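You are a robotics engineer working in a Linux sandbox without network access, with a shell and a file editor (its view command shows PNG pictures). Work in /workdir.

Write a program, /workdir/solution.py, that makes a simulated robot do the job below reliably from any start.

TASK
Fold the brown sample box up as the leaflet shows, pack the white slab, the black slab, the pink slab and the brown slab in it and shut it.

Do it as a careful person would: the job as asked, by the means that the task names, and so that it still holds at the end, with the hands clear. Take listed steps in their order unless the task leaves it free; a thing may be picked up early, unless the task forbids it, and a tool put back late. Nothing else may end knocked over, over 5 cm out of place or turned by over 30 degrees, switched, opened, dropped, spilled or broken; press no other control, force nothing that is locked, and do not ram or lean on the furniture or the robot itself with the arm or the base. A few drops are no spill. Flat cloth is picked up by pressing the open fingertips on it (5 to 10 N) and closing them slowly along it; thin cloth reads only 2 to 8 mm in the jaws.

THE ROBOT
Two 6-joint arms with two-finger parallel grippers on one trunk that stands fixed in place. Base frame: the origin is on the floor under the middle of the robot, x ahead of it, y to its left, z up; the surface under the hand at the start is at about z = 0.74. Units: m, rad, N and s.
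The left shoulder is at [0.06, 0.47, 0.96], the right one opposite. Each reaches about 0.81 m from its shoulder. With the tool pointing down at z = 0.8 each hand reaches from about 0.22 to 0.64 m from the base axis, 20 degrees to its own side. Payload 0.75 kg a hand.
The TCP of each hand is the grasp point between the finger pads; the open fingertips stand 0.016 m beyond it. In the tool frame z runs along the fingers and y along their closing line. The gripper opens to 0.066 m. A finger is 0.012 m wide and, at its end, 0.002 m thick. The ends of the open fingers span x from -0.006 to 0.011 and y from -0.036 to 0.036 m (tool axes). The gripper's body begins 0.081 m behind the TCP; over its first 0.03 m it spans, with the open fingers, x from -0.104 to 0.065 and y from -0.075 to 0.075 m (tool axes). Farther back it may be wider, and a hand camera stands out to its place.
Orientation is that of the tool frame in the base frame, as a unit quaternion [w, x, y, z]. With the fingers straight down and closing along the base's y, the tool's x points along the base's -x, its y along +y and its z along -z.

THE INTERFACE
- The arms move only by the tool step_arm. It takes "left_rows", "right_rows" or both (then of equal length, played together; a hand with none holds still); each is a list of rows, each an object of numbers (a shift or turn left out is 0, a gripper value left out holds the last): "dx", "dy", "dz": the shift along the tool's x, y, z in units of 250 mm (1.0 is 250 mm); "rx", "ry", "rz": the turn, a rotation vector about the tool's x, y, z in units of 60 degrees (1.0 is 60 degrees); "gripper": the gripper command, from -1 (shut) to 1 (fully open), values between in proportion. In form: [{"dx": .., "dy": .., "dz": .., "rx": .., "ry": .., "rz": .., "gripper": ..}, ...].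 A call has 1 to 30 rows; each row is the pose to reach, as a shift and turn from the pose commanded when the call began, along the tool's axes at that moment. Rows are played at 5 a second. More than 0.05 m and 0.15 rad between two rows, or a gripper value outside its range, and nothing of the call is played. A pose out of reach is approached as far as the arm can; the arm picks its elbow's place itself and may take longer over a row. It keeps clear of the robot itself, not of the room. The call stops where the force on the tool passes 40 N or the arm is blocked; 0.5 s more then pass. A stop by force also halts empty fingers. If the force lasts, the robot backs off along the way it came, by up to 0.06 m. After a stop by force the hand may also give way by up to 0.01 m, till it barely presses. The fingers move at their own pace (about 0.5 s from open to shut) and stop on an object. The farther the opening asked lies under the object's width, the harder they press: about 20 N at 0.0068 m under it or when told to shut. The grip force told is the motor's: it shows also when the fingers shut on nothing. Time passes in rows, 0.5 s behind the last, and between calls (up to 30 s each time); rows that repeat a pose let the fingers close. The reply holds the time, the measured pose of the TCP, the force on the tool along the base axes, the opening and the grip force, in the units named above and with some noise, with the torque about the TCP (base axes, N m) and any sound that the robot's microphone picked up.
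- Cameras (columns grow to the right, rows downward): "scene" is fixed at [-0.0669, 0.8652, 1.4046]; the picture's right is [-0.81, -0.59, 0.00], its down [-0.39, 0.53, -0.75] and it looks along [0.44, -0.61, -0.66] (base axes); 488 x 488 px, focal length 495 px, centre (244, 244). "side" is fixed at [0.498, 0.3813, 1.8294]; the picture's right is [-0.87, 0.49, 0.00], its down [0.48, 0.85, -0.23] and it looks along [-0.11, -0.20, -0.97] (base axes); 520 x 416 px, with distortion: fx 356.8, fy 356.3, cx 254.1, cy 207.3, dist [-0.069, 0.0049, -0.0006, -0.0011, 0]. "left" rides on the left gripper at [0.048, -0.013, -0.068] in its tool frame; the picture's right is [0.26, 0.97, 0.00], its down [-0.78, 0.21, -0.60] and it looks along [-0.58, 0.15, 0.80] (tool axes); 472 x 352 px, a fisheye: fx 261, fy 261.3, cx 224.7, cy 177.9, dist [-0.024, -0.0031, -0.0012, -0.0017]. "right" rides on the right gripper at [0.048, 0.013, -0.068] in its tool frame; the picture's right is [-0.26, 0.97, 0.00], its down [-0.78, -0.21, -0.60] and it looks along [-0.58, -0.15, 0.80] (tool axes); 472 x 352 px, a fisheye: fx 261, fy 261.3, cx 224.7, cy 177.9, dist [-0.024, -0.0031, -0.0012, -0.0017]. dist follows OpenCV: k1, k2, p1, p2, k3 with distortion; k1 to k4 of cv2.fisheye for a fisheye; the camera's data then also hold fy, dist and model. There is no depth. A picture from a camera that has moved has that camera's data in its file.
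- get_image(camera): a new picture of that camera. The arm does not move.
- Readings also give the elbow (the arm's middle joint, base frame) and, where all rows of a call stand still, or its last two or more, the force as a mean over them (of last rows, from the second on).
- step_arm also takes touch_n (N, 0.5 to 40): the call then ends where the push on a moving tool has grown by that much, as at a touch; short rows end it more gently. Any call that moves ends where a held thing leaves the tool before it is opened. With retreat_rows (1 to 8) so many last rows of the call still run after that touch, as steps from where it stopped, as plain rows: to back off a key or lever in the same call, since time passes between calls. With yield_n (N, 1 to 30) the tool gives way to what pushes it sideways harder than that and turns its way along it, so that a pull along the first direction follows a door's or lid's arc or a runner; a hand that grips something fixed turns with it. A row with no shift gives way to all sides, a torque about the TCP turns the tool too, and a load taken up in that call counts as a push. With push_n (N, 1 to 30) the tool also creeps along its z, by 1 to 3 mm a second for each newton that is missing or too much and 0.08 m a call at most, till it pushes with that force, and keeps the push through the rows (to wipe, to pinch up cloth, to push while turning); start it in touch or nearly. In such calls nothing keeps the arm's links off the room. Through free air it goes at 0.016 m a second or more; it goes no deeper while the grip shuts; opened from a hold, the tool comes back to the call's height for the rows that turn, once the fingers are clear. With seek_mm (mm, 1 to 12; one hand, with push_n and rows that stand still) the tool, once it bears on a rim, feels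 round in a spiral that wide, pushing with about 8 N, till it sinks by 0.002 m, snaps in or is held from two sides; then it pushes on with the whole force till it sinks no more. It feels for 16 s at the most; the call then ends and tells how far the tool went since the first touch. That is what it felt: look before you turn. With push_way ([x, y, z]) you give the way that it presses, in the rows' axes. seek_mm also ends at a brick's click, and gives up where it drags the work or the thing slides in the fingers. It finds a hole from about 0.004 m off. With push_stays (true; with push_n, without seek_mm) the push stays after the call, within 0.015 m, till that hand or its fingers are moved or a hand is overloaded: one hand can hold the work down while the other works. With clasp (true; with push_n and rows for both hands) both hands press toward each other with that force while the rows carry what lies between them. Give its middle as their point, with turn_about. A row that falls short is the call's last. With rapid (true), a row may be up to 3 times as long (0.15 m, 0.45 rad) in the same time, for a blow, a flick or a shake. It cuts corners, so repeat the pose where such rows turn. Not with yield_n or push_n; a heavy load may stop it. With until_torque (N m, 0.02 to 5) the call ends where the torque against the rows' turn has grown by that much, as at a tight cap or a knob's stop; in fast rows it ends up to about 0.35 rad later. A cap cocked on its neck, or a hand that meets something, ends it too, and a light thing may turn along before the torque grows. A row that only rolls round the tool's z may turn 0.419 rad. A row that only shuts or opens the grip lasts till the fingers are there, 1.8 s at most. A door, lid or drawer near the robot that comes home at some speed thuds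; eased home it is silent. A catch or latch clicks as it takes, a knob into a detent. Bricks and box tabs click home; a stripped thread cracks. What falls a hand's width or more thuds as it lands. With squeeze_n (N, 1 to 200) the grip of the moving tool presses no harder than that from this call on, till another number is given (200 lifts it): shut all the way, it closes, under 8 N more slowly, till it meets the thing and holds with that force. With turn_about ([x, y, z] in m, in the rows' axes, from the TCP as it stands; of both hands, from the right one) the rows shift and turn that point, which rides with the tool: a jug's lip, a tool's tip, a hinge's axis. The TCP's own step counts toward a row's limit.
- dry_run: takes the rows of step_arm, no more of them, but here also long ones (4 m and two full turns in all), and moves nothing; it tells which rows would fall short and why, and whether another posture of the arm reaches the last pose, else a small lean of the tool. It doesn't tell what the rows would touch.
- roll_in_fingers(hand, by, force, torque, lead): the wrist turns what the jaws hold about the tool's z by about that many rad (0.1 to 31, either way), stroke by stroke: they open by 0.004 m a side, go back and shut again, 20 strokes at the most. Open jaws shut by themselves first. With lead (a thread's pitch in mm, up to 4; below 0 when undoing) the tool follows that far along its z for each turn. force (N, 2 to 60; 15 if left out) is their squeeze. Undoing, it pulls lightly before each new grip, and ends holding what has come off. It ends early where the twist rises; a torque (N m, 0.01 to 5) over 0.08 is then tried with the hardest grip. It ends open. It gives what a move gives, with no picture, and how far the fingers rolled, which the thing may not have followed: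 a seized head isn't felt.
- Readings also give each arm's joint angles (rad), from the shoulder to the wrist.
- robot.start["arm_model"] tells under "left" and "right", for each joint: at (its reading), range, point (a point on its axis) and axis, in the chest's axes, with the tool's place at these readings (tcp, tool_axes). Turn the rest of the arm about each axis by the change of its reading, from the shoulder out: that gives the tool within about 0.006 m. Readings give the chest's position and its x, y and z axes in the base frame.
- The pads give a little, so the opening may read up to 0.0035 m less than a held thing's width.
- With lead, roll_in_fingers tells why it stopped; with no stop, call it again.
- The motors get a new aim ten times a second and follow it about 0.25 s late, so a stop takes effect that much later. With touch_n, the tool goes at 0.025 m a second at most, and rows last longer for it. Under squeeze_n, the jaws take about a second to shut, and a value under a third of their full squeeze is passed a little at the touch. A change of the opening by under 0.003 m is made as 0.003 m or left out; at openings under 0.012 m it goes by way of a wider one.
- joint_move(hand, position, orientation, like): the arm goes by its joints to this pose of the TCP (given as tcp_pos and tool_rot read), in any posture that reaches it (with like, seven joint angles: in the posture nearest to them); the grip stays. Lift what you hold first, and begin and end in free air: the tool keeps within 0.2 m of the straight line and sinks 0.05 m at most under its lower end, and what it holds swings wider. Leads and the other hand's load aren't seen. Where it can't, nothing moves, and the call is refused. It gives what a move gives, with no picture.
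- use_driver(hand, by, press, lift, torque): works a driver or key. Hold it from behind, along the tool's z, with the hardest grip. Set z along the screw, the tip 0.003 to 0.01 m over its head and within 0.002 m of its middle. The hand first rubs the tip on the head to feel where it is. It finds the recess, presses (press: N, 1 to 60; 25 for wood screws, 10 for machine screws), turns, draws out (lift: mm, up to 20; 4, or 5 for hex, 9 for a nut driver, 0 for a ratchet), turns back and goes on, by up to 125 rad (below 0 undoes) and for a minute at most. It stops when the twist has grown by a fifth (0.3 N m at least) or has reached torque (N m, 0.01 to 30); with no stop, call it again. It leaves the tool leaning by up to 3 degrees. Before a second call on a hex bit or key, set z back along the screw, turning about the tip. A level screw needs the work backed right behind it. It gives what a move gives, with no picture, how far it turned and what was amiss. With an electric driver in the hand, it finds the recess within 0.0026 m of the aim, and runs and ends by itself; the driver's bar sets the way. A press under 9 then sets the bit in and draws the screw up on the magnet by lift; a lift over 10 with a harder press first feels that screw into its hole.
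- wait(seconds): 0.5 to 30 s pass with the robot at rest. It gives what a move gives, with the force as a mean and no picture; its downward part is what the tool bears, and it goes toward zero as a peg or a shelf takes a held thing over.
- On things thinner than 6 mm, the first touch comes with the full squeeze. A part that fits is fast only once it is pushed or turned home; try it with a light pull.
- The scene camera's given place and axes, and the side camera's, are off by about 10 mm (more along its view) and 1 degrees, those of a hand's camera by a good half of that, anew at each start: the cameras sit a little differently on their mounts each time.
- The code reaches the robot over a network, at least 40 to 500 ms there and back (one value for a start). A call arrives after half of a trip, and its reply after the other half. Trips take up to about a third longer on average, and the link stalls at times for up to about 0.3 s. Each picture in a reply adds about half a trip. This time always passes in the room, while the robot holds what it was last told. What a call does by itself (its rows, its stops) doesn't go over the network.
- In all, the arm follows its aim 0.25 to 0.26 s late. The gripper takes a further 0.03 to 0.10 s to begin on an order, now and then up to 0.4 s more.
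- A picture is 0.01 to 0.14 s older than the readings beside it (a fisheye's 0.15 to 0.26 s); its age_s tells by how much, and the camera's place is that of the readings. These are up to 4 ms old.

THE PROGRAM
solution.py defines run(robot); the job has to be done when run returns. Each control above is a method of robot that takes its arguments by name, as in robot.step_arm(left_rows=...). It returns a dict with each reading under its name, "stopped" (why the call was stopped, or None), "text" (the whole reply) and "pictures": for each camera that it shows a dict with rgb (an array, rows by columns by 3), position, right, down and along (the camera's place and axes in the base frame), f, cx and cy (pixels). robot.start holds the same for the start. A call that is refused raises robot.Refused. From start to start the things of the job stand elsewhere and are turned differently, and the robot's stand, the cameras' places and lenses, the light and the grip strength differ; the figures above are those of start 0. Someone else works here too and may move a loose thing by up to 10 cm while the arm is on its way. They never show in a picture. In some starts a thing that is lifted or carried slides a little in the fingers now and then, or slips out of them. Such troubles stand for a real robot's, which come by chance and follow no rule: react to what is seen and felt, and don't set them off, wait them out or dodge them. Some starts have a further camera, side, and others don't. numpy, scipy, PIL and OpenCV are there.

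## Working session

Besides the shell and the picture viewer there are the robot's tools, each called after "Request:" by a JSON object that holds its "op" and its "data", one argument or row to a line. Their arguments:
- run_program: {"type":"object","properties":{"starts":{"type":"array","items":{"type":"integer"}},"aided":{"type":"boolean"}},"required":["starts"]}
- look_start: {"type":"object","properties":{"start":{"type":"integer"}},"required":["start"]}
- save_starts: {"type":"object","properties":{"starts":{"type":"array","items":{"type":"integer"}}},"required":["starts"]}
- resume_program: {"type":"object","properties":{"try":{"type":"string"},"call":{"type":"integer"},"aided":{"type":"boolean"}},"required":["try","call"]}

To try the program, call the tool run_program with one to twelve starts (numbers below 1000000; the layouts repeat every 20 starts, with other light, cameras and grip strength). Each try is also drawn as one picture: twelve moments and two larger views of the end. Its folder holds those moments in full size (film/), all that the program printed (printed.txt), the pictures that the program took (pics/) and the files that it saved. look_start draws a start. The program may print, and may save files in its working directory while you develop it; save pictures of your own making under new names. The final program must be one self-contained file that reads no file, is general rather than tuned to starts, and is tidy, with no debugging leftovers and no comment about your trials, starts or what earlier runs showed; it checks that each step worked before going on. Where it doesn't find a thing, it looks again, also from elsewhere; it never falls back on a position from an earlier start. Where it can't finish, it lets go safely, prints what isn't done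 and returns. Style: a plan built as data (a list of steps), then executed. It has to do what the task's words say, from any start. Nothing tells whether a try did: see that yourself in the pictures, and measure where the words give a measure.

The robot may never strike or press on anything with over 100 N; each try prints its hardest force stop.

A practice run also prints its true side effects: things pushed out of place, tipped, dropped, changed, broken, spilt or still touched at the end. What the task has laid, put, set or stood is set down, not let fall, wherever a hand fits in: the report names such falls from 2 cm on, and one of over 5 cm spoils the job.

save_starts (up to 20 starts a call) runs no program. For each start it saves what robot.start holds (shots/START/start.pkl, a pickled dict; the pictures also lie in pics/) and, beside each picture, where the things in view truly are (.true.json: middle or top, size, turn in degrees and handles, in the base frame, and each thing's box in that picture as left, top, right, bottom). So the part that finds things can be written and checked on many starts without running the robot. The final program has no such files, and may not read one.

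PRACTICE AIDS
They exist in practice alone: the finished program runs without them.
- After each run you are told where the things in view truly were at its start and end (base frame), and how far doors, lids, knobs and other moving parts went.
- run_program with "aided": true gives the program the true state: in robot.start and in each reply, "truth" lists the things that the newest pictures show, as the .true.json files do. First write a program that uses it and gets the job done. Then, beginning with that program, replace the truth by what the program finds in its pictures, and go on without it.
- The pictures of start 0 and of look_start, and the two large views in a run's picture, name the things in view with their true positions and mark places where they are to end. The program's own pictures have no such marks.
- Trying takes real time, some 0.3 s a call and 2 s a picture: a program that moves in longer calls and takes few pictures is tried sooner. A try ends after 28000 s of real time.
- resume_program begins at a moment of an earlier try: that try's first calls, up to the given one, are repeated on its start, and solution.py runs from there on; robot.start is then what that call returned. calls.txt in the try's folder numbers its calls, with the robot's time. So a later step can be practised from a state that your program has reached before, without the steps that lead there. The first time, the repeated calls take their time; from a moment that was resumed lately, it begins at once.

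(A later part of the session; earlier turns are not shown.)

```bash
cd /workdir/src; cat f_scripts.py
```

```text
# ---------------------------------------------------------------- scripts: the moves of each step
# A script takes the box as it stands, s (1 or -1: which way round the tool is), and the place to leave the box at.
# It returns its moves and the box as it should be afterwards.

CARD_HELD, EAR_HELD, WALL_HELD, SLAB_HELD = (0.0008, 0.006), (0.035, 0.05), (0.005, 0.016), (0.044, 0.054)
SIDE_PLACE = {-1: (0.422, 0.33, 0.0), 1: (0.37, 0.33, 0.0)}
EAR_PLACE = {-1: (0.43, 0.34, 0.0), 1: (0.37, 0.33, 0.0)}
FRONT_PLACE = (0.36, 0.35, -0.05)
LID_PLACE = {-1: (0.425, 0.23, -0.02), 1: (0.385, 0.23, 0.0)}
PACK_PLACE = (0.375, 0.25, 0.0)
RELAY = (0.287, 0.075)


def named(panel, sx):
    return panel + ("+" if sx > 0 else "-")


def sprung(angle):
    """What is left of a fold when the card has sprung back."""
    return 0.55 * (angle - 11)


def tool(z, y):
    return np.array([np.cross(y, z), y, z]).T


def at(tip, R, gap, finger=0, press=0.0):
    """The pose that puts the tip of a finger (1 or -1), or the middle between the tips (0), at a point."""
    return Pose(tip - R @ np.array([TIP_X, finger * gap / 2, TIP]), R, gap, press)


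def before(pose, distance):
    return pose._replace(p=pose.p - pose.R[:, 2] * distance, press=0.0)


def raised(pose, height):
    return pose._replace(p=pose.p + EZ * height)


def arc(pose, crease, start, end, press=0.0):
    point, axis = crease
    turns = [turn(axis, a) for a in np.linspace(start, end, math.ceil(abs(end - start) / 5 + 1e-6) + 1)[1:]]
    return [Pose(point + M @ (pose.p - point), M @ pose.R, pose.gap, press) for M in turns]


def on_panel(box, s, name, spot, way):
    """The shut jaws on a panel's faces; the tips' spot and the fingers' way are given in the flat blank."""
    R = box.frames[name][0]
    return at(box.on(name, spot), tool(R @ unit(flat(way)), s * R[:, 2]), 0.0)


def pinch(pose, gap, distance, holds=CARD_HELD):
    opened = pose._replace(gap=gap)
    return [Move([before(opened, distance), opened], step=0.01, exact=True), Move([pose] * 3, holds=holds)]


def held(path, holds=CARD_HELD):
    return Move(path, holds=holds)


def carried(pose, box, place):
    M = Rz(place[2] - box.place[2])
    return pose._replace(p=flat(place) + M @ (pose.p - flat(box.place)), R=M @ pose.R, press=0.0)


def release(pose, gap, distance):
    opened = pose._replace(gap=gap, press=0.0)
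    return Move([opened, opened, before(opened, distance)])


def leave_at(place, box, moves, gap, distance=0.04):
    """The moves, then the box slid to its place and let go."""
    there = carried(moves[-1].path[-1], box, place)
    return moves + [Move([there], step=0.012, turn=0.05, holds=moves[-1].holds), release(there, gap, distance)]


def drag_blank(box, s, place):
    """Slides the box along under the open fingertips."""
    pose = at(box.point(0, 0.03, CARD), tool(-EZ, s * box.way(0, 1)), OPEN)
    there = carried(pose, box, place)
    return [Move([before(pose, 0.03), pose, pose._replace(press=5)], step=0.006),
            Move([there._replace(press=5)], step=0.012, turn=0.05),
            Move([there, before(there, 0.03)])], box.changed(place=place)


def drag_by_side(box, s, place, sx):
    grip = on_panel(box, s, named("side", sx), (sx * 0.122, 0), (-sx, 0))
    return leave_at(place, box, pinch(grip, 0.025, 0.04), 0.02), box.changed(place=place)


def lift_side(box, s, place, sx):
    """The jaws come down astride a back ear, the outer fingertip a little lower. As they close, it meets the ear's
    edge, and the inner one slides into the slit beside the ear. They hold the ear by its edges and roll the side up.
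    The card is only ever slid toward the robot: the other way the fingertips would dig in."""
    side, start, end = named("side", sx), 0.113, 0.113 if sx > 0 else 0.127
    slid = box.changed(place=[*box.point(sx * (end - 0.1175), 0)[:2], box.place[2]])

    def astride(X, gap, lean, height, press):
        R = turn(box.way(0, sx), lean) @ tool(-EZ, s * box.way(sx, 0))
        return at(box.point(sx * X, 0.122, height), R, gap, 0, press)

    above, seat = astride(start, OPEN, 1.6, 0.002, 0), astride(end, 0.046, 0.3, 0.0005, 5 + sx)
    closing = [astride(X, gap, 1.6, 0.002, 3 - sx / 2) for X, gap in np.linspace((start, OPEN), (end, seat.gap), 7)]
    roll = arc(seat._replace(gap=0.0), slid.crease(side), 0, 52)
    roll = [raised(pose, 0.006 * (i + 1) / len(roll)) for i, pose in enumerate(roll)]
    loose = roll[-1]._replace(p=roll[-1].p + roll[-1].R[:, 1] * s * 0.003)
    return [Move([raised(above, 0.02), above, closing[0]], step=0.004), Move(closing[1:]), Move([seat], turn=0.012),
            Move([seat._replace(gap=0.0)] * 2, holds=EAR_HELD), Move(roll, holds=EAR_HELD),
            release(loose, 0.05, 0.04)], slid.changed({side: sprung(50)})


def scoop(box, s, name, width, slope, depth, lean=0, slack=0.006, holds=CARD_HELD):
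    """The moves that close the jaws round a slanting panel's edge, so that it rises to the slope of the fingers."""
    hinge, axis = box.crease(name)
    out = box.frames[PANELS[name][0]][0] @ flat(PANELS[name][2])
    up = turn(axis, slope) @ out
    under = np.cross(up, axis)
    R, now = turn(under, lean) @ tool(-up, s * under), min(box.angles[name], slope)
    deep = min(depth, ((hinge + turn(axis, now) @ out * width)[2] - TABLE - 0.004) / up[2])

    def closing(angle, slack=0.0):
        edge, slant = hinge + turn(axis, angle) @ out * width, math.radians(slope - angle)
        gap = min(OPEN, deep * abs(math.tan(slant)) + CARD / math.cos(slant) + 2 * slack)
        return at(edge - up * deep + under * (slack + CARD / 2 * math.cos(slant)), R, gap, s)

    start, path = closing(now, slack), [closing(angle) for angle in np.linspace(now, slope, 7)]
    return [Move([before(start, deep + 0.015), start], step=0.01, exact=True),
            Move(path + [path[-1]._replace(gap=0.0)] * 2, step=0.008, holds=holds)]


def raise_side(box, s, place, sx, lean):
    """Takes the lifted side by its very edge, and folds it so far that the jaws can get a deeper hold."""
    side, upright, edge_held = named("side", sx), 85, (CARD_HELD[0], 0.016)
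    moves = scoop(box, s, side, 0.0503, upright, 0.016, lean, holds=edge_held)
    grip, crease = moves[-1].path[-1], box.crease(side)
    moves += [held(arc(grip, crease, 0, 115 - upright) + arc(grip, crease, 115 - upright, 68 - upright), edge_held)]
    return moves + [release(moves[-1].path[-1], 0.036, 0.03)], box.changed({side: 45})


def fold_side(box, s, place, sx, lean):
    """Brings the box to its place and overfolds the side; it springs back a little less each time."""
    side, upright, moved = named("side", sx), 85, box.changed(place=SIDE_PLACE[sx])
    moves = scoop(box, s, side, 0.0503, upright, 0.023, lean)
    grip, crease = carried(moves[-1].path[-1], box, moved.place), moved.crease(side)
    cycle = arc(grip, crease, 78 - upright, 143 - upright, 3) + arc(grip, crease, 143 - upright, 78 - upright)
    moves += [Move([grip], step=0.012, turn=0.05, holds=CARD_HELD)] + [held(cycle)] * 4
    return leave_at(place, moved, moves, 0.03), box.changed({side: 78}, place)


def fold_ear(box, s, place, sx, sy):
    ear, most = named("back ear" if sy > 0 else "front ear", sx), 163
    grip, crease, now = on_panel(box, s, ear, (sx * 0.125, sy * 0.138), (-sx, 0)), box.crease(ear), box.angles[ear]
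    moves = pinch(grip, 0.025, 0.03) + [held(arc(grip, crease, 0, most - now)),
                                        held(arc(grip, crease, most - now, sprung(most) + 6 - now))]
    return leave_at(place, box, moves, 0.02), box.changed({ear: sprung(most)}, place)


def lift_front(box, s, place, sx):
    """Tips the box forward over the front crease by a front ear, so that the table lifts the front wall. Once the
    wall's spring holds the box against turning, the side and the ear are squared to make room for the wall."""
    side, ear, crease = named("side", sx), named("front ear", sx), box.crease("front")
    way = box.frames[ear][0].T @ -EZ

    def tipped(angle, press):
        square = np.interp(angle, (0, 14, 28, 42), (0, 0.12, 0.65, 1))
        shape = box.changed({name: box.angles[name] + square * (most - box.angles[name])
                             for name, most in ((side, 90), (ear, 92))})
        return arc(on_panel(shape, s, ear, (sx * 0.112, -0.116), way), crease, 0, -angle, press)[-1]

    moves = pinch(tipped(0, 0), 0.025, 0.04) + [held([tipped(angle, 5) for angle in range(0, 57, 4)]),
                                                held([tipped(angle, 4) for angle in range(52, -1, -4)])]
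    return leave_at(place, box, moves, 0.02), box.changed({"front": sprung(53)}, place)


def raise_front(box, s, place):
    """Takes the lifted front wall from its free end and folds it up against the ears; not so far if the jaws cannot
    yet get well past the wall top's crease."""
    slope, crease, most = 42, box.crease("front"), 104 if box.angles["front"] > 27 else 90
    moves = scoop(box, s, "front", 0.107, slope, 0.074)
    grip = moves[-1].path[-1]
    moves += [held(arc(grip, crease, 0, most - slope, 2)), held(arc(grip, crease, most - slope, 50 - slope))]
    return leave_at(place, box, moves, 0.02, 0.08), box.changed({"front": sprung(most - 10)}, place)


def on_inner_wall(box, s, angles, along, lean, gap, finger=0, press=0.0):
    """The tips, or one tip, `along` the inner wall with front wall, wall top and inner wall at these angles."""
    shape = box.changed(zip(("front", "rim", "inner"), angles))
    R = shape.frames["inner"][0]
    tip = shape.on("inner", (0, PANELS["inner"][1][1] - along)) - R[:, 2] * abs(finger) * CARD / 2
    return at(tip, turn(box.way(-1, 0), lean) @ tool(-EZ, s * box.way(0, -1)), gap, s * finger, press)


def curled(box, s, start, end, along):
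    """The box all but hangs from the jaws: any weight on it would keep the front wall from rising."""
    return [raised(on_inner_wall(box, s, angles, along, sum(angles) - 90, 0.0), 0.003 * (angles[0] > 62))
            for angles in np.linspace(start, end, 9)[1:]]


def front_angles(box):
    return [box.angles[name] for name in ("front", "rim", "inner")]


def fold_rim(box, s, place):
    """Grips across the inner wall's crease, so that only the wall top's crease can bend, and curls it over."""
    along, now = -0.0045, front_angles(box)
    grip = on_inner_wall(box, s, now, along, sum(now) - 90, 0.0)
    keys = [now, (88, 12, 0), (90, 71, 0), (50, 33, 2)]
    moves = pinch(grip, 0.02, 0.065) + [held(curled(box, s, a, b, along)) for a, b in zip(keys, keys[1:])]
    return moves + [release(moves[-1].path[-1], 0.02, 0.065)], box.changed({"front": 46, "rim": 31, "inner": 0})


def fold_inner_wall(box, s, place):
    """Curls the wall over the ears and changes from the outer finger to the inner one while holding it down. That
    one swings the inner wall down, and the jaws squeeze it against the front wall. Leaning one way lifts its tabs
    over the floor; leaning the other way pushes them into their slots."""
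    now, near, far = front_angles(box), 0.025, 0.038
    on_wall = partial(on_inner_wall, box, s)

    def swung(angle, clear, press):
        gap = 0.0083 + far * math.cos(math.radians(angle)) + CARD / 2 * math.sin(math.radians(angle)) + clear
        return on_wall((90, 88, angle + 2), far, 0, gap, -1, press)

    def astride(height, lean, gap, press=0.0):
        R = turn(box.way(-1, 0), lean) @ tool(-EZ, s * box.way(0, -1))
        return at(box.point(0, -0.098, height), R, gap, s, press)

    def squeezing(*poses):
        return Move([pose._replace(gap=0.0) for pose in poses], step=0.003, turn=0.04)

    return pinch(on_wall(now, near, sum(now) - 90, 0.0), 0.024, 0.045) + [
        held(curled(box, s, now, (87, 65, 11), near)),
        Move([on_wall((87, 70, 10), near, 70, 0.014, 1, 4)] * 2),
        Move([on_wall((89, 79, 10), near, 35, 0.030, 1, 6), on_wall((90, 86, 11), near, -15, 0.036, 1, 8)],
             in_step=True),
        Move([on_wall((90, 86, 11), near, -15, 0.013, 1, 8)], step=0.0018, in_step=True),
        Move([on_wall((90, 86, 11), near, 7, 0.013, 1, 8), on_wall((90, 87, 13), far, 20, 0.013, -1, 7)]),
        Move([on_wall((90, 87, 13), far, 20, 0.060, -1, 7)], step=0.0018, in_step=True),
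        *[Move([on_wall((90, rim, inner), far, 20, 0.060, -1, press)] * 2, step=0.002)
          for rim, inner, press in ((74, 9, 4), (87, 13, 6), (76, 9, 4))],
        Move([swung(26, 0.011, 6), swung(38, 0.006, 6), swung(50, 0.003, 6), swung(60, 0.002, 5)], step=0.003,
             in_step=True),
        squeezing(*[astride(0.0205, 2, gap, 2) for gap in (0.026, 0.022, 0.020, 0.020)]),
        squeezing(astride(0.0205, -4, 0.018, 2)),
        squeezing(astride(0.0205, -9, 0.014, 2)),
        squeezing(astride(0.020, 0, 0.010, 5), astride(0.019, 10, 0.010, 10)),
        Move([astride(0.015, 10, 0.021, 6)] * 2, step=0.001),
        release(raised(astride(0.016, 10, 0.021), 0.003), OPEN, 0.05),
    ], box.changed(LOCKED)


def press_rim(box, s, place):
    """Presses the wall top with both fingertips till the tabs click into their slots."""
    pose = at(box.point(0, -0.0925, 0.055), tool(-EZ, s * box.way(1, 0)), OPEN)
    return [Move([before(pose, 0.02), pose], step=0.01),
            Move([pose._replace(press=10)] * 2), Move([pose._replace(press=21)] * 2),
            Move([pose, before(pose, 0.03)])], box.changed({"rim": 90, "inner": 90})


def raise_back(box, s, place):
    """Tips the box backward over the back crease by its front wall, with the crease just off the table."""
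    grip, crease = at(box.point(0, -0.093, 0.018), tool(-EZ, s * box.way(0, -1)), 0.0), box.crease("back")
    tipping = [raised(pose, 0.004) for pose in arc(grip, crease, 0, -90)]
    stages = [tipping[:9], tipping[8:11], tipping[10:13], tipping[12:], tipping[::-1] + [grip]]
    moves = pinch(grip, 0.035, 0.05, WALL_HELD) + [held(stage + stage[-1:], WALL_HELD) for stage in stages]
    return leave_at(place, box, moves, 0.04, 0.05), box.changed({**LOCKED, "back": 23}, place)


def raise_wing(box, s, place, sx):
    wing = named("wing", sx)
    grip = on_panel(box, s, wing, (sx * 0.110, 0.290), (-sx * 0.05, -1))
    crease, now = box.crease(wing), box.angles[wing]
    moves = pinch(grip, 0.035, 0.04) + [held(arc(grip, crease, 0, 95 - now)),
                                        held(arc(grip, crease, 95 - now, 46 - now))]
    return moves + [release(moves[-1].path[-1], 0.025, 0.04)], box.changed({wing: 44})


def overfold(box, s, place, sx):
    """Lays the lid on the table and folds a wing as far as the jaws can. Then the jaws open and the hand rises
    upright, while the outer fingertip presses the wing flat."""
    wing, depth = named("wing", sx), 0.014
    slope = max(78, box.angles[wing])

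    def pose(lift, angle, hand, gap=0.0, press=0.0):
        shape = box.changed({"back": box.angles["back"] * lift, "lid": box.angles["lid"] * lift, wing: angle})
        R = shape.frames[wing][0]
        tip = shape.on(wing, (sx * (0.130 - depth), 0.24)) - R[:, 2] * bool(gap) * CARD / 2
        R = turn(shape.crease(wing)[1], hand - angle) @ tool(-sx * R[:, 0], -s * R[:, 2])
        return at(tip, R, gap, s * bool(gap), press)

    moves = scoop(box, s, wing, 0.0432, slope, depth, slack=0.011) + [
        held([pose(1 - k, angle, angle) for k, angle in np.linspace((0, slope), (1, 90), 7)[1:]]),
        held([pose(0, angle, angle, 0.0, 3) for angle in np.linspace(90, 145, 12)[1:]]),
        Move([pose(0, 158, 141, 0.012, 9)], step=0.004, in_step=True),
        Move([pose(0, 163, 115, 0.018, 9)], step=0.004, in_step=True),
        Move([pose(0, 170, 92, 0.028, 9)], step=0.004, in_step=True),
        Move([pose(0, 180, 92, 0.028, 10)] * 2, step=0.004),
        Move([pose(0, angle, 92, 0.028, press) for angle, press in ((165, 6), (145, 4), (125, 2), (105, 1))], step=0.006),
        held([pose(0, 92, 92)] * 3),
        held([pose(k, 92, 92) for k in np.linspace(0, 1, 6)[1:]])]
    return leave_at(place, box, moves, 0.03), box.changed({wing: 91}, place)


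def raise_flap(box, s, place):
    """Folds the flap no farther than square: its spring is what will keep the lid shut."""
    slope, crease = 30, box.crease("flap")
    moves = scoop(box, s, "flap", 0.0432, slope, 0.02, slack=0.012)
    grip = moves[-1].path[-1]
    moves += [held(arc(grip, crease, 0, 102 - slope)), held(arc(grip, crease, 102 - slope, 58 - slope))]
    return leave_at(place, box, moves, 0.03), box.changed({"flap": 52}, place)


def shut_lid(box, s, place):
    """The rear finger pushes the lid over, the front finger tucks the flap in, and the lid is pressed home."""
    side, (back, lid, flap) = box.way(1, 0), (box.angles[name] for name in ("back", "lid", "flap"))

    def pushing(back, lid, lean=0, gap=OPEN, press=0.0, behind=0.0):
        corner = box.changed({"back": back, "lid": lid}).crease("flap")[0]
        tip = corner + turn(side, max(90, back + lid)) @ box.way(0, -0.020, -CARD / 2 - behind)
        return at(tip, turn(side, lean) @ tool(-EZ, s * box.way(0, 1)), gap, s, press)

    def tucking(lid, flap, down):
        span = turn(side, 88 + lid) @ (box.way(0, 0.020, CARD / 2) + turn(side, flap) @ box.way(0, down, -CARD / 2))
        return pushing(88, lid, math.degrees(math.atan2(-span[2], span @ box.way(0, -1))), np.linalg.norm(span))

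    start, home = pushing(back, lid, behind=0.012), pushing(88, 92, 0, 0.05)
    return [Move([before(start, 0.07), start], step=0.015),
            Move([pushing(angle, lid) for angle in np.linspace(back, 88, 10)], step=0.015),
            Move([pushing(88, angle) for angle in np.linspace(lid, 72, 12)], step=0.015),
            Move([tucking(72, flap - 10, 0.031)], step=0.005),
            Move([tucking(72, flap, 0.031), tucking(72, 75, 0.031)], step=0.003, turn=0.04, in_step=True),
            Move([tucking(73, 102, 0.031)], step=0.003, turn=0.04, in_step=True),
            Move([tucking(78, 102, 0.028)], step=0.003, turn=0.04, in_step=True),
            Move([tucking(82, 99, 0.021)], step=0.003, in_step=True),
            Move([pushing(88, 84, 20, 0.04), pushing(88, 86, 0, 0.05)], step=0.004, in_step=True),
            Move([home._replace(press=6), home._replace(press=10), home._replace(press=10)], step=0.004),
            Move([home, raised(home, 0.02)], step=0.005),
            Move([raised(home, 0.21)._replace(gap=OPEN)])], box.changed({"back": 86, "lid": 94, "flap": 86})


def across_slab(place, s, lean, roll):
    """The shut jaws across a slab's short side, leaning about its short and its long axis."""
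    short, long, _ = Rz(place[2]).T
    R = turn(short, lean) @ turn(long, roll) @ tool(-EZ, s * short)
    return at(flat(place, place[3] + 0.0105 + abs(roll) / 3000) + R[:, 2] * 0.005, R, 0.0)


def take_slab(place, clear, s, lean, roll):
    """Grips a slab and lifts its foot to the height `clear`."""
    grip = across_slab(place, s, lean, roll)
    return pinch(grip, OPEN, 0.065, SLAB_HELD) + [Move([raised(grip, clear - place[3])], step=0.012, holds=SLAB_HELD)]


def set_slab(goal, clear, s, lean, roll):
    """Carries the slab over to the goal and sets it down there."""
    down = across_slab(goal, s, lean, roll)
    return [Move([raised(down, clear - goal[3])], step=0.02, holds=SLAB_HELD),
            Move([raised(down, 0.008), down._replace(press=2), down._replace(press=2)], step=0.008, holds=SLAB_HELD),
            release(down, 0.06, 0.065)]
```

```bash
cd /workdir/src; cat g_work.py h_job.py
```

```text
# ---------------------------------------------------------------- carrying scripts out

DOWN = np.diag([-1.0, 1.0, -1.0])
LOW_THINGS = 0.775
HIGH = {"left": Pose(np.array([0.33, 0.28, 1.06]), Ry(0.25) @ DOWN, OPEN),
        "right": Pose(np.array([0.33, -0.30, 1.0]), DOWN, OPEN)}


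class Worker:
    """Takes the hands to where scripts begin, and plays the scripts."""

    def __init__(self, robot):
        self.world = World()
        self.body = Body(robot, self.world)
        self.arms = self.body.arms
        self.doubts = []

    def picture(self, camera):
        picture = self.body.robot.get_image(camera=camera)["pictures"][camera]
        return View(camera, picture, *((self.arms[camera].q, self.arms[camera].gap) if camera in HANDS else ()))

    def box_points(self):
        """Points of the box, and of the other shapes that it may have till it has been seen again."""
        return np.vstack([carry(shape.frames, MARK)[::3] for shape in [self.world.box] + self.doubts])

    def clearance(self, pose, box_points):
        """How far the gripper is above everything that stands on the table."""
        points = hull(pose)
        near = np.linalg.norm(points[:, None, :2] - box_points[:, :2], axis=2) < 0.07
        return min(np.min(points[:, 2] - np.where(near, box_points[:, 2], LOW_THINGS).max(1).clip(LOW_THINGS)),
                   0.1 - 50 * max(cramped(pose), on_platform(pose)))

    def route(self, hand, q):
        """The lowest poses over the hand and over the posture q that a straight way in the joints joins freely."""
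        arm, box_points = self.arms[hand], self.box_points()
        ends = []
        for start in (arm.last.q, q):
            poses, qs = [arm.pose_at(start, arm.last.gap)], [start]
            for _ in range(14):
                pose = raised(poses[-1], 0.02)
                while not arm.postures(pose):
                    pose = pose._replace(p=pose.p + 0.005 * unit(SHOULDER[hand] - pose.p + HAND * pose.R[:, 2]))
                poses.append(pose)
            lowest = next((i for i, pose in enumerate(poses) if self.clearance(pose, box_points) > 0.02), 14)
            ends.append([(pose, arm.follow(poses[:i + 1], start)[-1]) for i, pose in enumerate(poses) if i >= lowest])
        ways = []
        for (i, (up, qa)), (j, (over, qb)) in product(*(list(enumerate(end))[::2] for end in ends)):
            if leeway(np.array([qa, qb])) > 0.02:
                free = min(self.clearance(arm.pose_at(between_q, OPEN), box_points)
                           for between_q in np.linspace(qa, qb, 13))
                ways.append((max(0, 0.02 - free) * 1000 + i + j, up, qb))
                if ways[-1][0] == 0:
                    break
        if not ways:
            raise Failed("the %s hand has no way there" % hand)
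        return min(ways, key=lambda way: way[0])[1:]

    def reach(self, hand, pose, q):
        """Up, across and down to the pose, in the posture q."""
        arm = self.arms[hand]
        up, across = self.route(hand, q)
        if np.linalg.norm(up.p - arm.aim.p) > 0.005:
            self.body.play(hand, Move([up]))
        self.body.travel(hand, across)
        self.body.play(hand, Move([arm.aim._replace(gap=pose.gap), pose, pose]))
        arm.trim()

    def choose(self, hand, scripts, easy=0.0):
        """Of several ways to do a thing (each a list of moves), the one that suits the arm, and its first posture."""
        cost, index, q = self.arms[hand].easiest(scripts, easy)
        if cost > 8:
            raise NoRoom("the %s hand has no room to work there" % hand)
        return index, q

    def go(self, hand, poses):
        """Goes to the first of the poses that suits the arm."""
        for pose in poses:
            cost, _, q = self.arms[hand].easiest([[Move([pose])]])
            if cost < 2:
                return self.reach(hand, pose, q)
        raise Failed("the %s hand has no room to look from there" % hand)

    def let_go(self, hand):
        """Stops pressing, opens the jaws and draws them back; where they are caught, opens them wider and rises."""
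        arm = self.arms[hand]
        try:
            self.body.play(hand, Move([raised(arm.pose_at(arm.q, arm.last.gap), 0.003)]))
            self.body.play(hand, release(arm.aim, min(OPEN, max(arm.gap + 0.01, 0.02)), 0.04))
        except Failed:
            pose = arm.aim._replace(gap=min(OPEN, arm.gap + 0.015))
            self.body.play(hand, Move([pose, pose, raised(pose, 0.05)], step=0.01))

    def play(self, hand, moves):
        try:
            for move in moves:
                self.body.play(hand, move)
        except Failed:
            self.let_go(hand)
            raise

    def view_of(self, hand, target, heading, height=0.15):
        """A picture of a point, with the fingers straight down and the camera looking along the heading."""
        box_points = self.box_points()

        def pose_for(heading):
            for rise in np.arange(0, 0.2, 0.02):
                p = target + Rz(heading) @ np.array([-0.68, 0, 1]) * (height + rise)
                pose = Pose(np.r_[np.clip(p[0], 0.27, 0.52), p[1:]], Rz(heading) @ DOWN, OPEN)
                if self.clearance(pose, box_points) > 0.025:
                    break
            return pose

        poses = [pose_for(heading + change) for change in (0, 0.3, -0.3, 0.6, -0.6)]
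        self.go(hand, [pose._replace(p=pose.p + k * (HIGH[hand].p - pose.p)) for k in (0, 0.3, 0.6) for pose in poses])
        return self.picture(hand)


# ---------------------------------------------------------------- the job

HEADINGS = np.radians([-45, 45, 135])
LEANS = {"left": [(0, 0), (8, 0), (-8, 0), (20, 0), (-20, 0)],
         "right": [(lean * a, roll * b) for roll in (0, 7, 12) for lean in (10, 20, 31)
                   for a in (1, -1) for b in (1, -1)[:1 + roll]]}


class Job(Worker):
    """Finds the things, does the steps, and sees how they came out."""

    def __init__(self, robot):
        super().__init__(robot)
        self.moved, self.packed, self.tries = False, set(), Counter()

    # ------------------------------------------------------------ finding the box

    def find_blank(self):
        """Finds the flat blank, and on it the errors of the left arm and of the cameras."""
        world = self.world
        self.go("right", [HIGH["right"]])
        for _ in range(3):
            scene = self.picture("scene")
            world.search([scene], np.array([0.39, 0.24, 0.1]), 0.2, 0.8, 0.01, 0.06)
            world.fit([scene], {"box": (world.x["box"], (0.05, 0.05, 0.1)), "scene": (0, LENS_SPREAD)}, (6, 4, 3, 2))
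            views = []
            for X, Y, Z, heading, lean in ((0, 0, .16, 0, (0, 0)), (0, -.08, .10, -1.2, (.35, 0)),
                                           (-.04, .08, .10, -1.9, (-.3, .2)), (0, .2, .10, -.6, (-.3, -.3)),
                                           (.02, 0, .09, .6, (0, -.4)), (-.06, -.03, .09, -.3, (.2, .3))):
                p, R = world.box.point(X, Y, Z), rot(flat(lean)) @ Rz(heading) @ DOWN
                p[0] = np.clip(p[0], 0.29, 0.46)
                self.go("left", [Pose(p + k * (HIGH["left"].p - p), R, OPEN) for k in (0, 0.2, 0.4, 0.7)])
                views.append(self.picture("left"))
            world.learn_mount(views)
            world.search(views[:3], world.x["box"], 0.05, 0.15, 0.005, 0.03)
            fit = world.fit(views, {"box": (world.x["box"].copy(), (0.05, 0.05, 0.1)), "left": (0, ARM_SPREAD)},
                            (24, 16, 12, 8, 5, 3, 2))
            if fit.share > 0.8:
                world.fit([scene], {"box": (world.x["box"].copy(), 1e-5), "scene": (0, LENS_SPREAD)}, (10, 6, 4, 3, 2))
                return fit
            world.x.update(left=np.zeros(11), scene=np.zeros(6))
            self.go("left", [HIGH["left"]])
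        raise Lost("the flat box is not to be seen")

    def find_box(self, guesses):
        """From high up, finds roughly where the box stands; returns the guesses of its shape, moved there."""
        world = self.world
        self.doubts = [guess.changed(place=guess.place + (x, y, 0))
                       for guess in guesses[:2] for x, y in product((-0.05, 0.05), repeat=2)] + guesses
        self.go("left", [HIGH["left"]])
        views, middle, found = [self.picture("scene"), self.picture("left")], np.mean([g.place for g in guesses], 0), []
        for guess in guesses[:2]:
            world.box = guess
            found.append((world.search(views, middle, 0.18, 0.8, 0.01, 0.06), world.x["box"]))
        return [guess.changed(place=max(found, key=lambda f: f[0])[1]) for guess in guesses]

    def survey(self, guesses, loose=(), sure=True):
        """Looks at the box from all round and fits its place and shape."""
        middle = np.mean([np.mean(PANELS[name][3], 0)[1] for name in loose or ["base"]])
        for least in (0.82, 0.75, 0.6):
            self.doubts = guesses = guesses if sure else self.find_box(guesses)
            self.world.box = guesses[0]
            target = guesses[0].point(0, np.clip(0.8 * middle, -0.04, 0.2), 0.02 + 0.05 * (middle > 0.15))
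            views = [self.view_of("left", target, heading) for heading in HEADINGS]
            if self.world.settle(views, guesses, loose).share > least:
                self.doubts = []
                return views
            sure = False
        raise Lost("the box is not to be seen")

    def look_closely(self):
        """From just before a script begins: whether the box is still there."""
        world, box = self.world, self.world.box
        fit = world.fit([self.picture("left")], {"box": (box.place, (0.002, 0.002, 0.01))}, (8, 5, 3, 2))
        there = fit.share > 0.55 and math.dist(box.place[:2], world.x["box"][:2]) < 0.008
        if not there:
            world.box = box
        return there

    # ------------------------------------------------------------ folding

    def fold(self, scripts, loose, leave, sprung_back=None):
        """Carries out, with the left hand, the one of the scripts that suits it, and looks at the outcome.
        `sprung_back` holds the angles that the creases go to where the fold does not hold."""
        scripts = [partial(script, s=s, place=leave) for script in scripts for s in (1, -1)]
        was = self.world.box
        index, q = self.choose("left", [script(was)[0] for script in scripts])
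        first = scripts[index](was)[0][0].path[0]
        try:
            self.reach("left", first, q)
            if not self.look_closely() and not self.moved:
                raise Failed("the box is not where it was")
        except Failed:
            self.survey([was], sure=False)
            self.moved = math.dist(was.place[:2], self.world.x["box"][:2]) < 0.005
            raise
        self.moved, was = False, self.world.box
        moves, after = scripts[index](was)
        undone = was.changed(sprung_back or {})
        try:
            self.play("left", moves)
        except Failed:
            self.survey([undone, after, was], loose, sure=False)
            raise
        self.survey([after, undone.changed(place=after.place)], loose)

    def slide(self, place):
        sides = [partial(drag_by_side, sx=sx) for sx in (1, -1) if self.world.box.angles[named("side", sx)] > 60]
        self.fold(sides or [drag_blank], (), place)

    def put_in_place(self, place):
        """Slides the box to where a step needs it, if it stands far from there."""
        off = self.world.x["box"] - place
        if math.hypot(*off[:2]) > 0.022 or abs(off[2]) > 0.12:
            self.slide(place)

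    def effort(self, sx):
        """How awkward it is to lift and bend this side where the box stands."""
        lifted = self.world.box.changed({named("side", sx): 22})
        lifts = [lift_side(lifted, s, None, sx)[0] for s in (1, -1)]
        folds = [raise_side(lifted, s, None, sx, lean)[0] for s in (1, -1) for lean in (0, 15, -15)]
        return max(self.arms["left"].easiest(lifts)[0], self.arms["left"].easiest(folds)[0])

    def lift(self, step, leave, sx):
        if self.effort(sx) > 3:
            self.put_in_place(step.place)
        self.fold([partial(lift_side, sx=sx)], [named("side", sx)], leave)

    def stand_up(self, step, leave, sx, script):
        try:
            self.fold([partial(script, sx=sx, lean=lean) for lean in (0, 15, -15)], [named("side", sx)], leave)
        except NoRoom:
            self.slide(step.place)
            raise

    def bend(self, step, leave, scripts, loose, sprung_back=None):
        self.put_in_place(step.place)
        try:
            self.fold(scripts, loose, leave, sprung_back=sprung_back)
        except NoRoom:
            self.slide(step.place)
            raise

    def lock(self, step, leave):
        self.body.clicks = 0
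        self.bend(step, leave, [fold_inner_wall], ["front", "rim", "inner"], {"front": 48, "rim": 43, "inner": 20})
        if self.world.box.angles["front"] > 80:
            self.world.box = self.world.box.changed(LOCKED)

    def is_curled(self):
        return sum(front_angles(self.world.box)[1:]) > 20

    def has_clicked(self):
        return self.body.clicks > 0 or self.tries["click the tabs in"] > 1

    def is_bent(self, **least):
        return all(self.world.box.angles[name] > angle for name, angle in least.items())

    # ------------------------------------------------------------ packing

    def find_slabs(self, step, leave):
        """Finds the slabs on their board, and on them the errors of the right arm and its camera."""
        world, views = self.world, []
        self.go("left", [HIGH["left"]])
        world.x["right"] = np.zeros(11)
        for x, y, heading in ((0.31, -0.10, 0.9), (0.33, -0.10, 0.0), (0.36, -0.23, -0.2)):
            self.go("right", [Pose(np.array([x, y, 1.0]), Rz(heading) @ DOWN, OPEN)])
            views.append(self.picture("right"))
        world.learn_mount(views)
        found = {name: max((world.spot_slab(view, name, (0.47, -0.15), 0.25) for view in views), key=lambda f: f[0])[1]
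                 for name in SLABS}
        middle = np.median(list(found.values()), 0)
        for heading, lean in ((0.9, -0.25), (-0.6, -0.1), (0.2, -0.45)):
            R = Rz(heading) @ Ry(lean) @ DOWN
            p = flat(middle, BOARD) - 0.17 * R @ unit([-0.25, 0, 1])
            self.go("right", [Pose(p + k * (HIGH["right"].p - p), R, OPEN) for k in (0, 0.2, 0.4, 0.6)])
            views.append(self.picture("right"))
        world.learn_mount(views)
        world.x.update(found)
        priors = {name: (place.copy(), (0.05, 0.05, 0.3, 0.0005)) for name, place in found.items()}
        fit = world.fit(views[1:], dict(priors, right=(0, ARM_SPREAD)), (24, 16, 12, 8, 5, 3, 2))
        if fit.share < 0.6:
            for name in SLABS:
                del world.x[name]
            raise Failed("the slabs are not clearly seen")
        return fit

    def knows_slabs(self):
        return all(name in self.world.x for name in SLABS)

    def see_slab(self, hand, name):
        """Looks for the slab round the place where it should be; returns how far it lies from there."""
        world, view, old = self.world, self.picture(hand), self.world.x[name]
        score, place = world.spot_slab(view, name, old, 0.12, old[3])
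        if score < 0.25:
            raise Failed("the %s slab is not where it should be" % name)
        world.x[name] = np.r_[place[:2], old[2] + wrapped(place[2] - old[2], math.pi), old[3]]
        world.fit([view], {name: (world.x[name].copy(), (0.02, 0.02, 0.2, 0.005))})
        return math.dist(old[:2], world.x[name][:2])

    def seek_slab(self, name, places):
        """Looks for a slab round each of the places in turn, from higher up and from two sides."""
        world = self.world
        for place in places:
            hand, other = HANDS if place[1] > 0.03 else HANDS[::-1]
            self.go(other, [HIGH[other]])
            views = [self.view_of(hand, flat(place, TABLE), heading + 0.7 * SIGNS[hand][0], 0.17)
                     for heading in (-0.6, 0.6)]
            score, found = max((world.spot_slab(view, name, place, 0.16, TABLE + CARD) for view in views),
                               key=lambda f: f[0])
            if score > 0.3:
                world.x[name] = found
                if world.fit(views, {name: (found.copy(), (0.02, 0.02, 0.2, 0.01))}).share > 0.4:
                    return
        raise Lost("the %s slab is not to be seen" % name)

    def carry_slab(self, hand, name, goal, clear):
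        """Takes a slab to the goal, and sees that it lies there."""
        world, arm, origin = self.world, self.arms[hand], self.world.x[name]
        grips = [(goal + (0, 0, half, 0), dict(clear=clear, s=s, lean=lean, roll=roll))
                 for lean, roll in LEANS[hand] for s in (1, -1) for half in (0, math.pi)]
        index, q = self.choose(hand, (take_slab(origin, **way) + set_slab(end, **way) for end, way in grips), 1.2)
        goal, way = grips[index]
        try:
            self.reach(hand, take_slab(origin, **way)[0].path[0], q)
            if self.see_slab(hand, name) > 0.015:
                return self.carry_slab(hand, name, goal, clear)
            origin = world.x[name]
            try:
                for move in take_slab(origin, **way) + set_slab(goal, **way):
                    self.body.play(hand, move)
            except Failed:
                if SLAB_HELD[0] < arm.gap < SLAB_HELD[1]:
                    self.play(hand, [Move([raised(arm.aim, 0.02)])] + set_slab(origin, **way))
                else:
                    self.let_go(hand)
                raise
            world.x[name] = goal
            self.see_slab(hand, name)
        except Failed:
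            self.seek_slab(name, [arm.aim.p, origin, goal])
            raise

    def fetch(self, step, leave, name):
        """The right hand sets the slab down within the left hand's reach."""
        self.go("right", [HIGH["right"]])
        self.survey([self.world.box])
        self.put_in_place(step.place)
        self.go("left", [HIGH["left"]])
        self.carry_slab("right", name, np.array([*RELAY, 0, TABLE]), 0.783)

    def is_fetched(self, name):
        return self.world.x[name][1] > RELAY[1] - 0.04

    def pack(self, step, leave, name):
        self.go("right", [HIGH["right"]])
        self.survey([self.world.box])
        box = self.world.box
        self.carry_slab("left", name, np.r_[box.point(*SLABS[name].bed)[:2], box.place[2], TABLE + CARD], 0.812)
        if math.dist(self.world.box.own(self.world.x[name]), SLABS[name].bed) < 0.015:
            self.packed.add(name)

    def is_packed(self, name):
        return name in self.packed

    def shut(self, step, leave):
        self.survey([self.world.box], ["back", "lid", "flap"])
        self.bend(step, leave, [shut_lid], ["back", "lid"], {"back": 48, "lid": 54})
```

```bash
cd /workdir/src; cat i_plan.py dev.py mk.sh b.py; cat ../lg.sh
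```

```text
# ---------------------------------------------------------------- the plan

# A step: its stage, its title, where the box is to stand for it, how it is done, and how it is told that it is done.
Step = namedtuple("Step", "stage title place do done")
TRIES = 6


def bent(crease, least):
    return partial(Job.is_bent, **{crease: least})


def bending(stage, title, place, scripts, creases, least):
    """A step that is done when the first of its creases stands at more than the least angle."""
    return Step(stage, title, place, partial(Job.bend, scripts=scripts, loose=creases), bent(creases[0], least))


def plan():
    """The job in the leaflet's order."""
    steps, where = [], {-1: "near", 1: "far"}
    for sx in (1, -1):
        side = named("side", sx)
        steps += [Step("sides", "lift the %s side" % where[sx], SIDE_PLACE[sx], partial(Job.lift, sx=sx),
                       bent(side, 14))]
        steps += [Step("sides", "%s the %s side up" % (verb, where[sx]), SIDE_PLACE[sx],
                       partial(Job.stand_up, sx=sx, script=script), bent(side, least))
                  for verb, script, least in (("bend", raise_side, 31), ("fold", fold_side, 68))]
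    for sx, (sy, ear) in product((-1, 1), ((-1, "front ear"), (1, "back ear"))):
        steps += [bending("ears", "fold the %s %s in" % (where[sx], ear), EAR_PLACE[sx],
                          [partial(fold_ear, sx=sx, sy=sy)], [named(ear, sx)], 74)]
    steps += [
        bending("front", "lift the front wall", FRONT_PLACE, [partial(lift_front, sx=sx) for sx in (-1, 1)], ["front"], 17),
        bending("front", "raise the front wall", FRONT_PLACE, [raise_front], ["front"], 41),
        Step("rim", "fold the wall top over", FRONT_PLACE, partial(Job.bend, scripts=[fold_rim], loose=["rim", "front"]),
             Job.is_curled),
        Step("lock", "fold the inner wall down", FRONT_PLACE, Job.lock, bent("front", 80)),
        Step("lock", "click the tabs in", FRONT_PLACE, partial(Job.bend, scripts=[press_rim], loose=["front"]),
             Job.has_clicked),
        bending("back", "raise the back wall", FRONT_PLACE, [raise_back], ["back", "lid"], 13),
        Step("back", "press the tabs home", LID_PLACE[1], partial(Job.bend, scripts=[press_rim], loose=["back", "lid"]),
             bent("rim", 84))]
    steps += [bending("lid", "raise the %s wing" % where[sx], LID_PLACE[sx], [partial(raise_wing, sx=sx)],
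                      [named("wing", sx)], 33) for sx in (1, -1)]
    steps += [bending("lid", "fold the flap in", LID_PLACE[-1], [raise_flap], ["flap"], 40)]
    steps += [bending("lid", "fold the %s wing in" % where[sx], LID_PLACE[sx], [partial(overfold, sx=sx)],
                      [named("wing", sx)], 83) for sx in (-1, 1)]
    steps += [Step("slabs", "find the slabs", PACK_PLACE, Job.find_slabs, Job.knows_slabs)]
    for name in SLABS:
        steps += [Step(name, "fetch the %s slab" % name, PACK_PLACE, partial(Job.fetch, name=name),
                       partial(Job.is_fetched, name=name)),
                  Step(name, "pack the %s slab" % name, PACK_PLACE, partial(Job.pack, name=name),
                       partial(Job.is_packed, name=name))]
    return steps + [Step("shut", "shut the lid", PACK_PLACE, Job.shut, partial(Job.is_bent, back=75, lid=82))]


def execute(job, steps):
    """Stage by stage, takes up the first step that is not done; `steps` keeps what remains."""
    while steps:
        stage = [step for step in steps if step.stage == steps[0].stage]
        step = next((step for step in stage if not step.done(job)), None)
        if step is None:
            del steps[:len(stage)]
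            continue
        job.tries[step.title] += 1
        if job.tries[step.title] > TRIES:
            raise Failed("could not %s" % step.title)
        try:
            step.do(job, step, (steps[steps.index(step) + 1:] or [step])[0].place)
        except Failed as trouble:
            print("Trouble at '%s': %s" % (step.title, trouble))


def run(robot):
    job, steps = Job(robot), plan()
    try:
        job.find_blank()
        execute(job, steps)
        print("The box is folded, packed and shut.")
    except (Failed, Lost) as trouble:
        print("Stopped: %s. Not done: %s." % (trouble, "; ".join(step.title for step in steps)))


# ================= development harness (not part of the final program)
import pickle, base64, time, traceback
np.set_printoptions(linewidth=200, suppress=True, precision=1)
TRUE = {'left side': 'side-', 'right side': 'side+', 'left front ear': 'front ear-', 'right front ear': 'front ear+', 'left back ear': 'back ear-', 'right back ear': 'back ear+',
        'front wall': 'front', 'wall top': 'rim', 'inner wall': 'inner', 'back wall': 'back', 'lid': 'lid', 'lid flap': 'flap', 'left lid wing': 'wing-', 'right lid wing': 'wing+'}
ABBR = {'side-': 'S-', 'side+': 'S+', 'front ear-': 'FE-', 'front ear+': 'FE+', 'back ear-': 'BE-', 'back ear+': 'BE+', 'front': 'F', 'rim': 'R', 'inner': 'I', 'back': 'B', 'lid': 'L', 'flap': 'FL', 'wing-': 'W-', 'wing+': 'W+'}
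class Spy:
    def __init__(self, robot):
        self.r, self.n, self.start, self.Refused, self.truth, self.heard = robot, 0, robot.start, robot.Refused, {}, ''
        self.note(robot.start)
    def note(self, r):
        self.truth.update({t['name']: t for t in r.get('truth', [])})
        self.heard += ' '.join(re.findall(r'heard: .*', r.get('text', '')))
        if r.get('stopped') and LOG: log('  STOP@%d' % self.n, r['stopped'][:110])
    def __getattr__(self, k):
        f = getattr(self.r, k)
        def call(*a, **kw):
            r = f(*a, **kw); self.n += 1; self.note(r); return r
        return call
LOG = open('log.txt', 'w') if 'run' in globals() and not globals().get('OFFLINE') else None
def log(*a):
    LOG.write(' '.join(map(str, a)) + '\n'); LOG.flush()
class Dev(Job):
    KEEP = ('moved', 'packed', 'doubts_')
    def __init__(self, robot):
        super().__init__(Spy(robot)); self.spy = self.body.robot; self.nsaved = 0; self.shown = {}; self.gauge = None; self.title = 'start'; self.t0 = time.time(); self.doubts_ = None
        play = self.body.play
        def logged(hand, move):
            self.depth += 1
            try: play(hand, move)
            finally:
                self.depth -= 1; note(hand, 'in' if self.inside else 'free')
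                if self.inside and not self.depth: self.say('  .', hand)
        self.joint_log = []; self.depth = 0; travel = self.body.travel
        def note(hand, kind):
            a = self.arms[hand]; self.joint_log.append((hand, kind, self.title, a.last.q.copy(), a.last.side.copy(), a.last.press, a.bias.copy(), a.q.copy(), a.gap, tuple(a.last.command), np.r_[self.body.reply[hand + '_wrist_force'], self.body.reply[hand + '_torque']]))
        def travelled(hand, q): travel(hand, q); note(hand, 'travel')
        self.body.play = logged; self.body.travel = travelled; self.inside = False
        if STATE:
            d = pickle.loads(base64.b64decode(STATE))
            self.spy.n, self.gauge = d['n'], d['gauge']; self.spy.truth = {**d['truth'], **self.spy.truth}
            self.world.x.update(d['x']); self.world.mount = d['mount']
            for k, v in d.get('more', {}).items(): setattr(self, k, v)
            for h, a in self.arms.items(): a.bias, a.last = d['arms'][h][0], Row(*d['arms'][h][1])
    def mark(self):
        pickle.dump(dict(n=self.spy.n, gauge=self.gauge, truth=self.spy.truth, x=self.world.x, mount=self.world.mount, more={k: getattr(self, k, None) for k in self.KEEP},
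                         arms={h: (a.bias, tuple(a.last)) for h, a in self.arms.items()}), open('mark_%d.pkl' % self.spy.n, 'wb'))
    def play(self, hand, moves):
        self.inside = True
        try: super().play(hand, moves)
        finally: self.inside = False
    def tplace(self):
        b = self.spy.truth['brown sample box']; return np.array([b['centre'][0], b['centre'][1], math.radians(b['yaw'])])
    def tangles(self):
        return {n: self.spy.truth['brown sample box ' + k]['now'] for k, n in TRUE.items() if 'brown sample box ' + k in self.spy.truth}
    def tbox(self):
        if 'brown sample box' not in self.spy.truth: return None
        if self.gauge is None: self.gauge = self.tplace(), self.world.x['box'].copy()
        t0, b0 = self.gauge
        return self.world.box.changed(self.tangles(), b0 + np.r_[(Rz(b0[2] - t0[2]) @ flat(self.tplace() - t0))[:2], (self.tplace() - t0)[2]])
    def say(self, tag, hand='left'):
        a = self.arms[hand]; s = ''
        if 'brown sample box' in self.spy.truth:
            b = self.spy.truth['brown sample box']; A = self.tangles()
            s = 'box %d,%d y%d' % (*(np.array(b['centre'][:2]) * 1000).round(), b['yaw']) + (' t%d' % b['tilt'] if b['tilt'] else '')
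            s += ''.join(' %s=%.0f' % (ABBR[k], v) for k, v in A.items() if abs(v - self.shown.get(k, 0)) > 2.5)
            self.shown.update({k: v for k, v in A.items() if abs(v - self.shown.get(k, 0)) > 2.5})
        if tag == '  .': tag += ' e%s F%s g%.1f' % (((a.pose_at(a.q, 0).p - a.aim.p) * 1000).round().astype(int), np.round(self.body.reply[hand + '_wrist_force']).astype(int), a.gap * 1000) + ('/%d' % g if (g := self.body.reply[hand + '_grasp_force']) > 3 else '')
        log(tag, '|', s, self.spy.heard); self.spy.heard = ''
    def keep(self, tag, views, **more):
        t = self.tbox(); self.nsaved += 1
        pickle.dump(dict(tag=tag, title=self.title, views=[(v.name, v.lens, v.joints, v.gap) for v in views], x={k: x.copy() for k, x in self.world.x.items()}, mount=dict(self.world.mount),
                         true=t and (t.place, t.angles), truth=dict(self.spy.truth), **more), open('views_%03d.pkl' % self.nsaved, 'wb'))
    def picture(self, camera):
        v = super().picture(camera); self.recent = (getattr(self, 'recent', []) + [v])[-8:]; return v
    def survey(self, guesses, loose=(), sure=True):
        settle = self.world.settle
        def watched(views, guesses, loose):
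            fit = settle(views, guesses, loose); b, t = self.world.box, self.tbox()
            self.keep('survey', views, guesses=[(g.place, g.angles) for g in guesses], loose=list(loose))
            self.say('  survey#%d q%.2f %s' % (self.nsaved, fit.share, ' '.join('%s%.0f' % (ABBR[k], b.angles[k]) for k in loose)) + (' d%s %s' % (((b.place - t.place) * [1000, 1000, 57]).round().astype(int),
                     ' '.join('%s%+.0f' % (ABBR[k], b.angles[k] - t.angles[k]) for k in CREASES if abs(b.angles[k] - t.angles[k]) > 4)) if t else ''))
            return fit
        self.world.settle = watched
        try: return super().survey(guesses, loose, sure)
        finally: del self.world.settle
    def find_box(self, guesses):
        g = super().find_box(guesses); t = self.tbox(); self.keep('find', self.recent[-2:], guesses=[(g.place, g.angles) for g in guesses])
        self.say('  find#%d %s' % (self.nsaved, t and (g[0].place - t.place) * [1000, 1000, 57])); return g
    def look_closely(self):
        o = self.world.x['box'].copy(); r = super().look_closely(); r2 = (self.world.x['box'] - o) * [1000, 1000, 57]; self.keep('standoff', self.recent[-1:]); self.say('  standoff#%d %s %s q%.2f' % (self.nsaved, r, r2, self.world.tally([self.world.match(self.recent[-1], 'box', 2)]).share)); return r
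    def slab(self, name):
        t = self.spy.truth.get(name + ' slab')
        return '%s est %s' % (name, self.world.x[name] * [1000, 1000, 57.3, 1000]) + (' true %s y%d t%d' % (np.array(t['centre']) * 1000, t['yaw'], t['tilt']) if t else '')
    def see_slab(self, hand, name):
        old = self.world.x[name].copy()
        try: return super().see_slab(hand, name)
        finally: self.keep('see', self.recent[-1:], name=name, old=old); self.say('  see#%d %s %s' % (self.nsaved, hand, self.slab(name)))
    def seek_slab(self, name, places):
        try: return super().seek_slab(name, places)
        finally: self.keep('seek', self.recent[-2:], name=name); self.say('  seek#%d %s' % (self.nsaved, self.slab(name)))
def run(robot):
    W = Dev(robot); steps = plan()
    def wrap(step):
        def do(job, step_, leave):
            W.title = step.title; W.mark(); log('== %s (mark %d, %.0f s)' % (step.title, W.spy.n, time.time() - W.t0))
            try: return step.do(job, step, leave)
            except Failed as e: log('  FAILED', e); raise Failed('@%d ' % W.spy.n + str(e)[-90:])
            finally:
                if step.stage == 'slabs' and W.knows_slabs(): W.keep('slabs', W.recent[-6:]); [log('  ', W.slab(k)) for k in SLABS]
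        return step._replace(do=do)
    try:
        if not STATE:
            fit = W.find_blank(); W.tbox(); W.keep('blank', W.recent[-7:]); W.say('calib %.2f %s efforts %.1f %.1f' % (fit.share, W.world.x['left'] * 1000, W.effort(1), W.effort(-1)))
        steps = [wrap(s) for s in plan()]
        if STATE and FROM: steps = steps[next(i for i, s in enumerate(steps) if s.stage == FROM):]
        steps = steps[:next((i + 1 for i, s in enumerate(steps) if s.title == UNTIL), len(steps))]
        execute(W, steps); print('DONE', end=' ')
    except (Failed, Lost) as e: print('STOPPED', e)
    except Exception: print(traceback.format_exc()[-900:])
    pickle.dump(W.joint_log, open('joints.pkl', 'wb')); W.picture('scene'); W.say('end'); print('%d calls %.0f s' % (W.spy.n, time.time() - W.t0))
UNTIL = FROM = None
#!/bin/bash
# mk.sh 'python body' [run mark]
cd /workdir/src
echo "$1" > x_exp.py
python3 b.py x_exp.py $2 $3
import sys,glob,base64,pickle,py_compile,os
# usage: b.py exp.py [run mark]   |   b.py final
os.chdir('/workdir/src')
src=''.join(open(f).read() for f in sorted(glob.glob('[a-z]_*.py')) if not f.startswith(('t_','x_')))
if sys.argv[1]!='final':
    state=None
    if len(sys.argv)>2:
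        f=sorted(glob.glob('../runs/*%s*/mark_%s.pkl'%(sys.argv[2],sys.argv[3])))[-1]
        raw=open(f,'rb').read(); state=base64.b64encode(raw); print(f.split('/')[2],'call',pickle.loads(raw)['n'])
    src+='\nSTATE = %r\n'%state+open('dev.py').read()+open(sys.argv[1]).read()
open('../solution.py','w').write(src)
py_compile.compile('../solution.py',doraise=True)
#!/bin/bash
# lg.sh [run] [from title]
cd /workdir/runs; r=$(ls -d *${1:-_start}* | tail -1); echo $r
awk -v t="${2:-==}" 'index($0,t){p=1} p' $r/log.txt | grep -v "standoff.*True" | cut -c1-170
```

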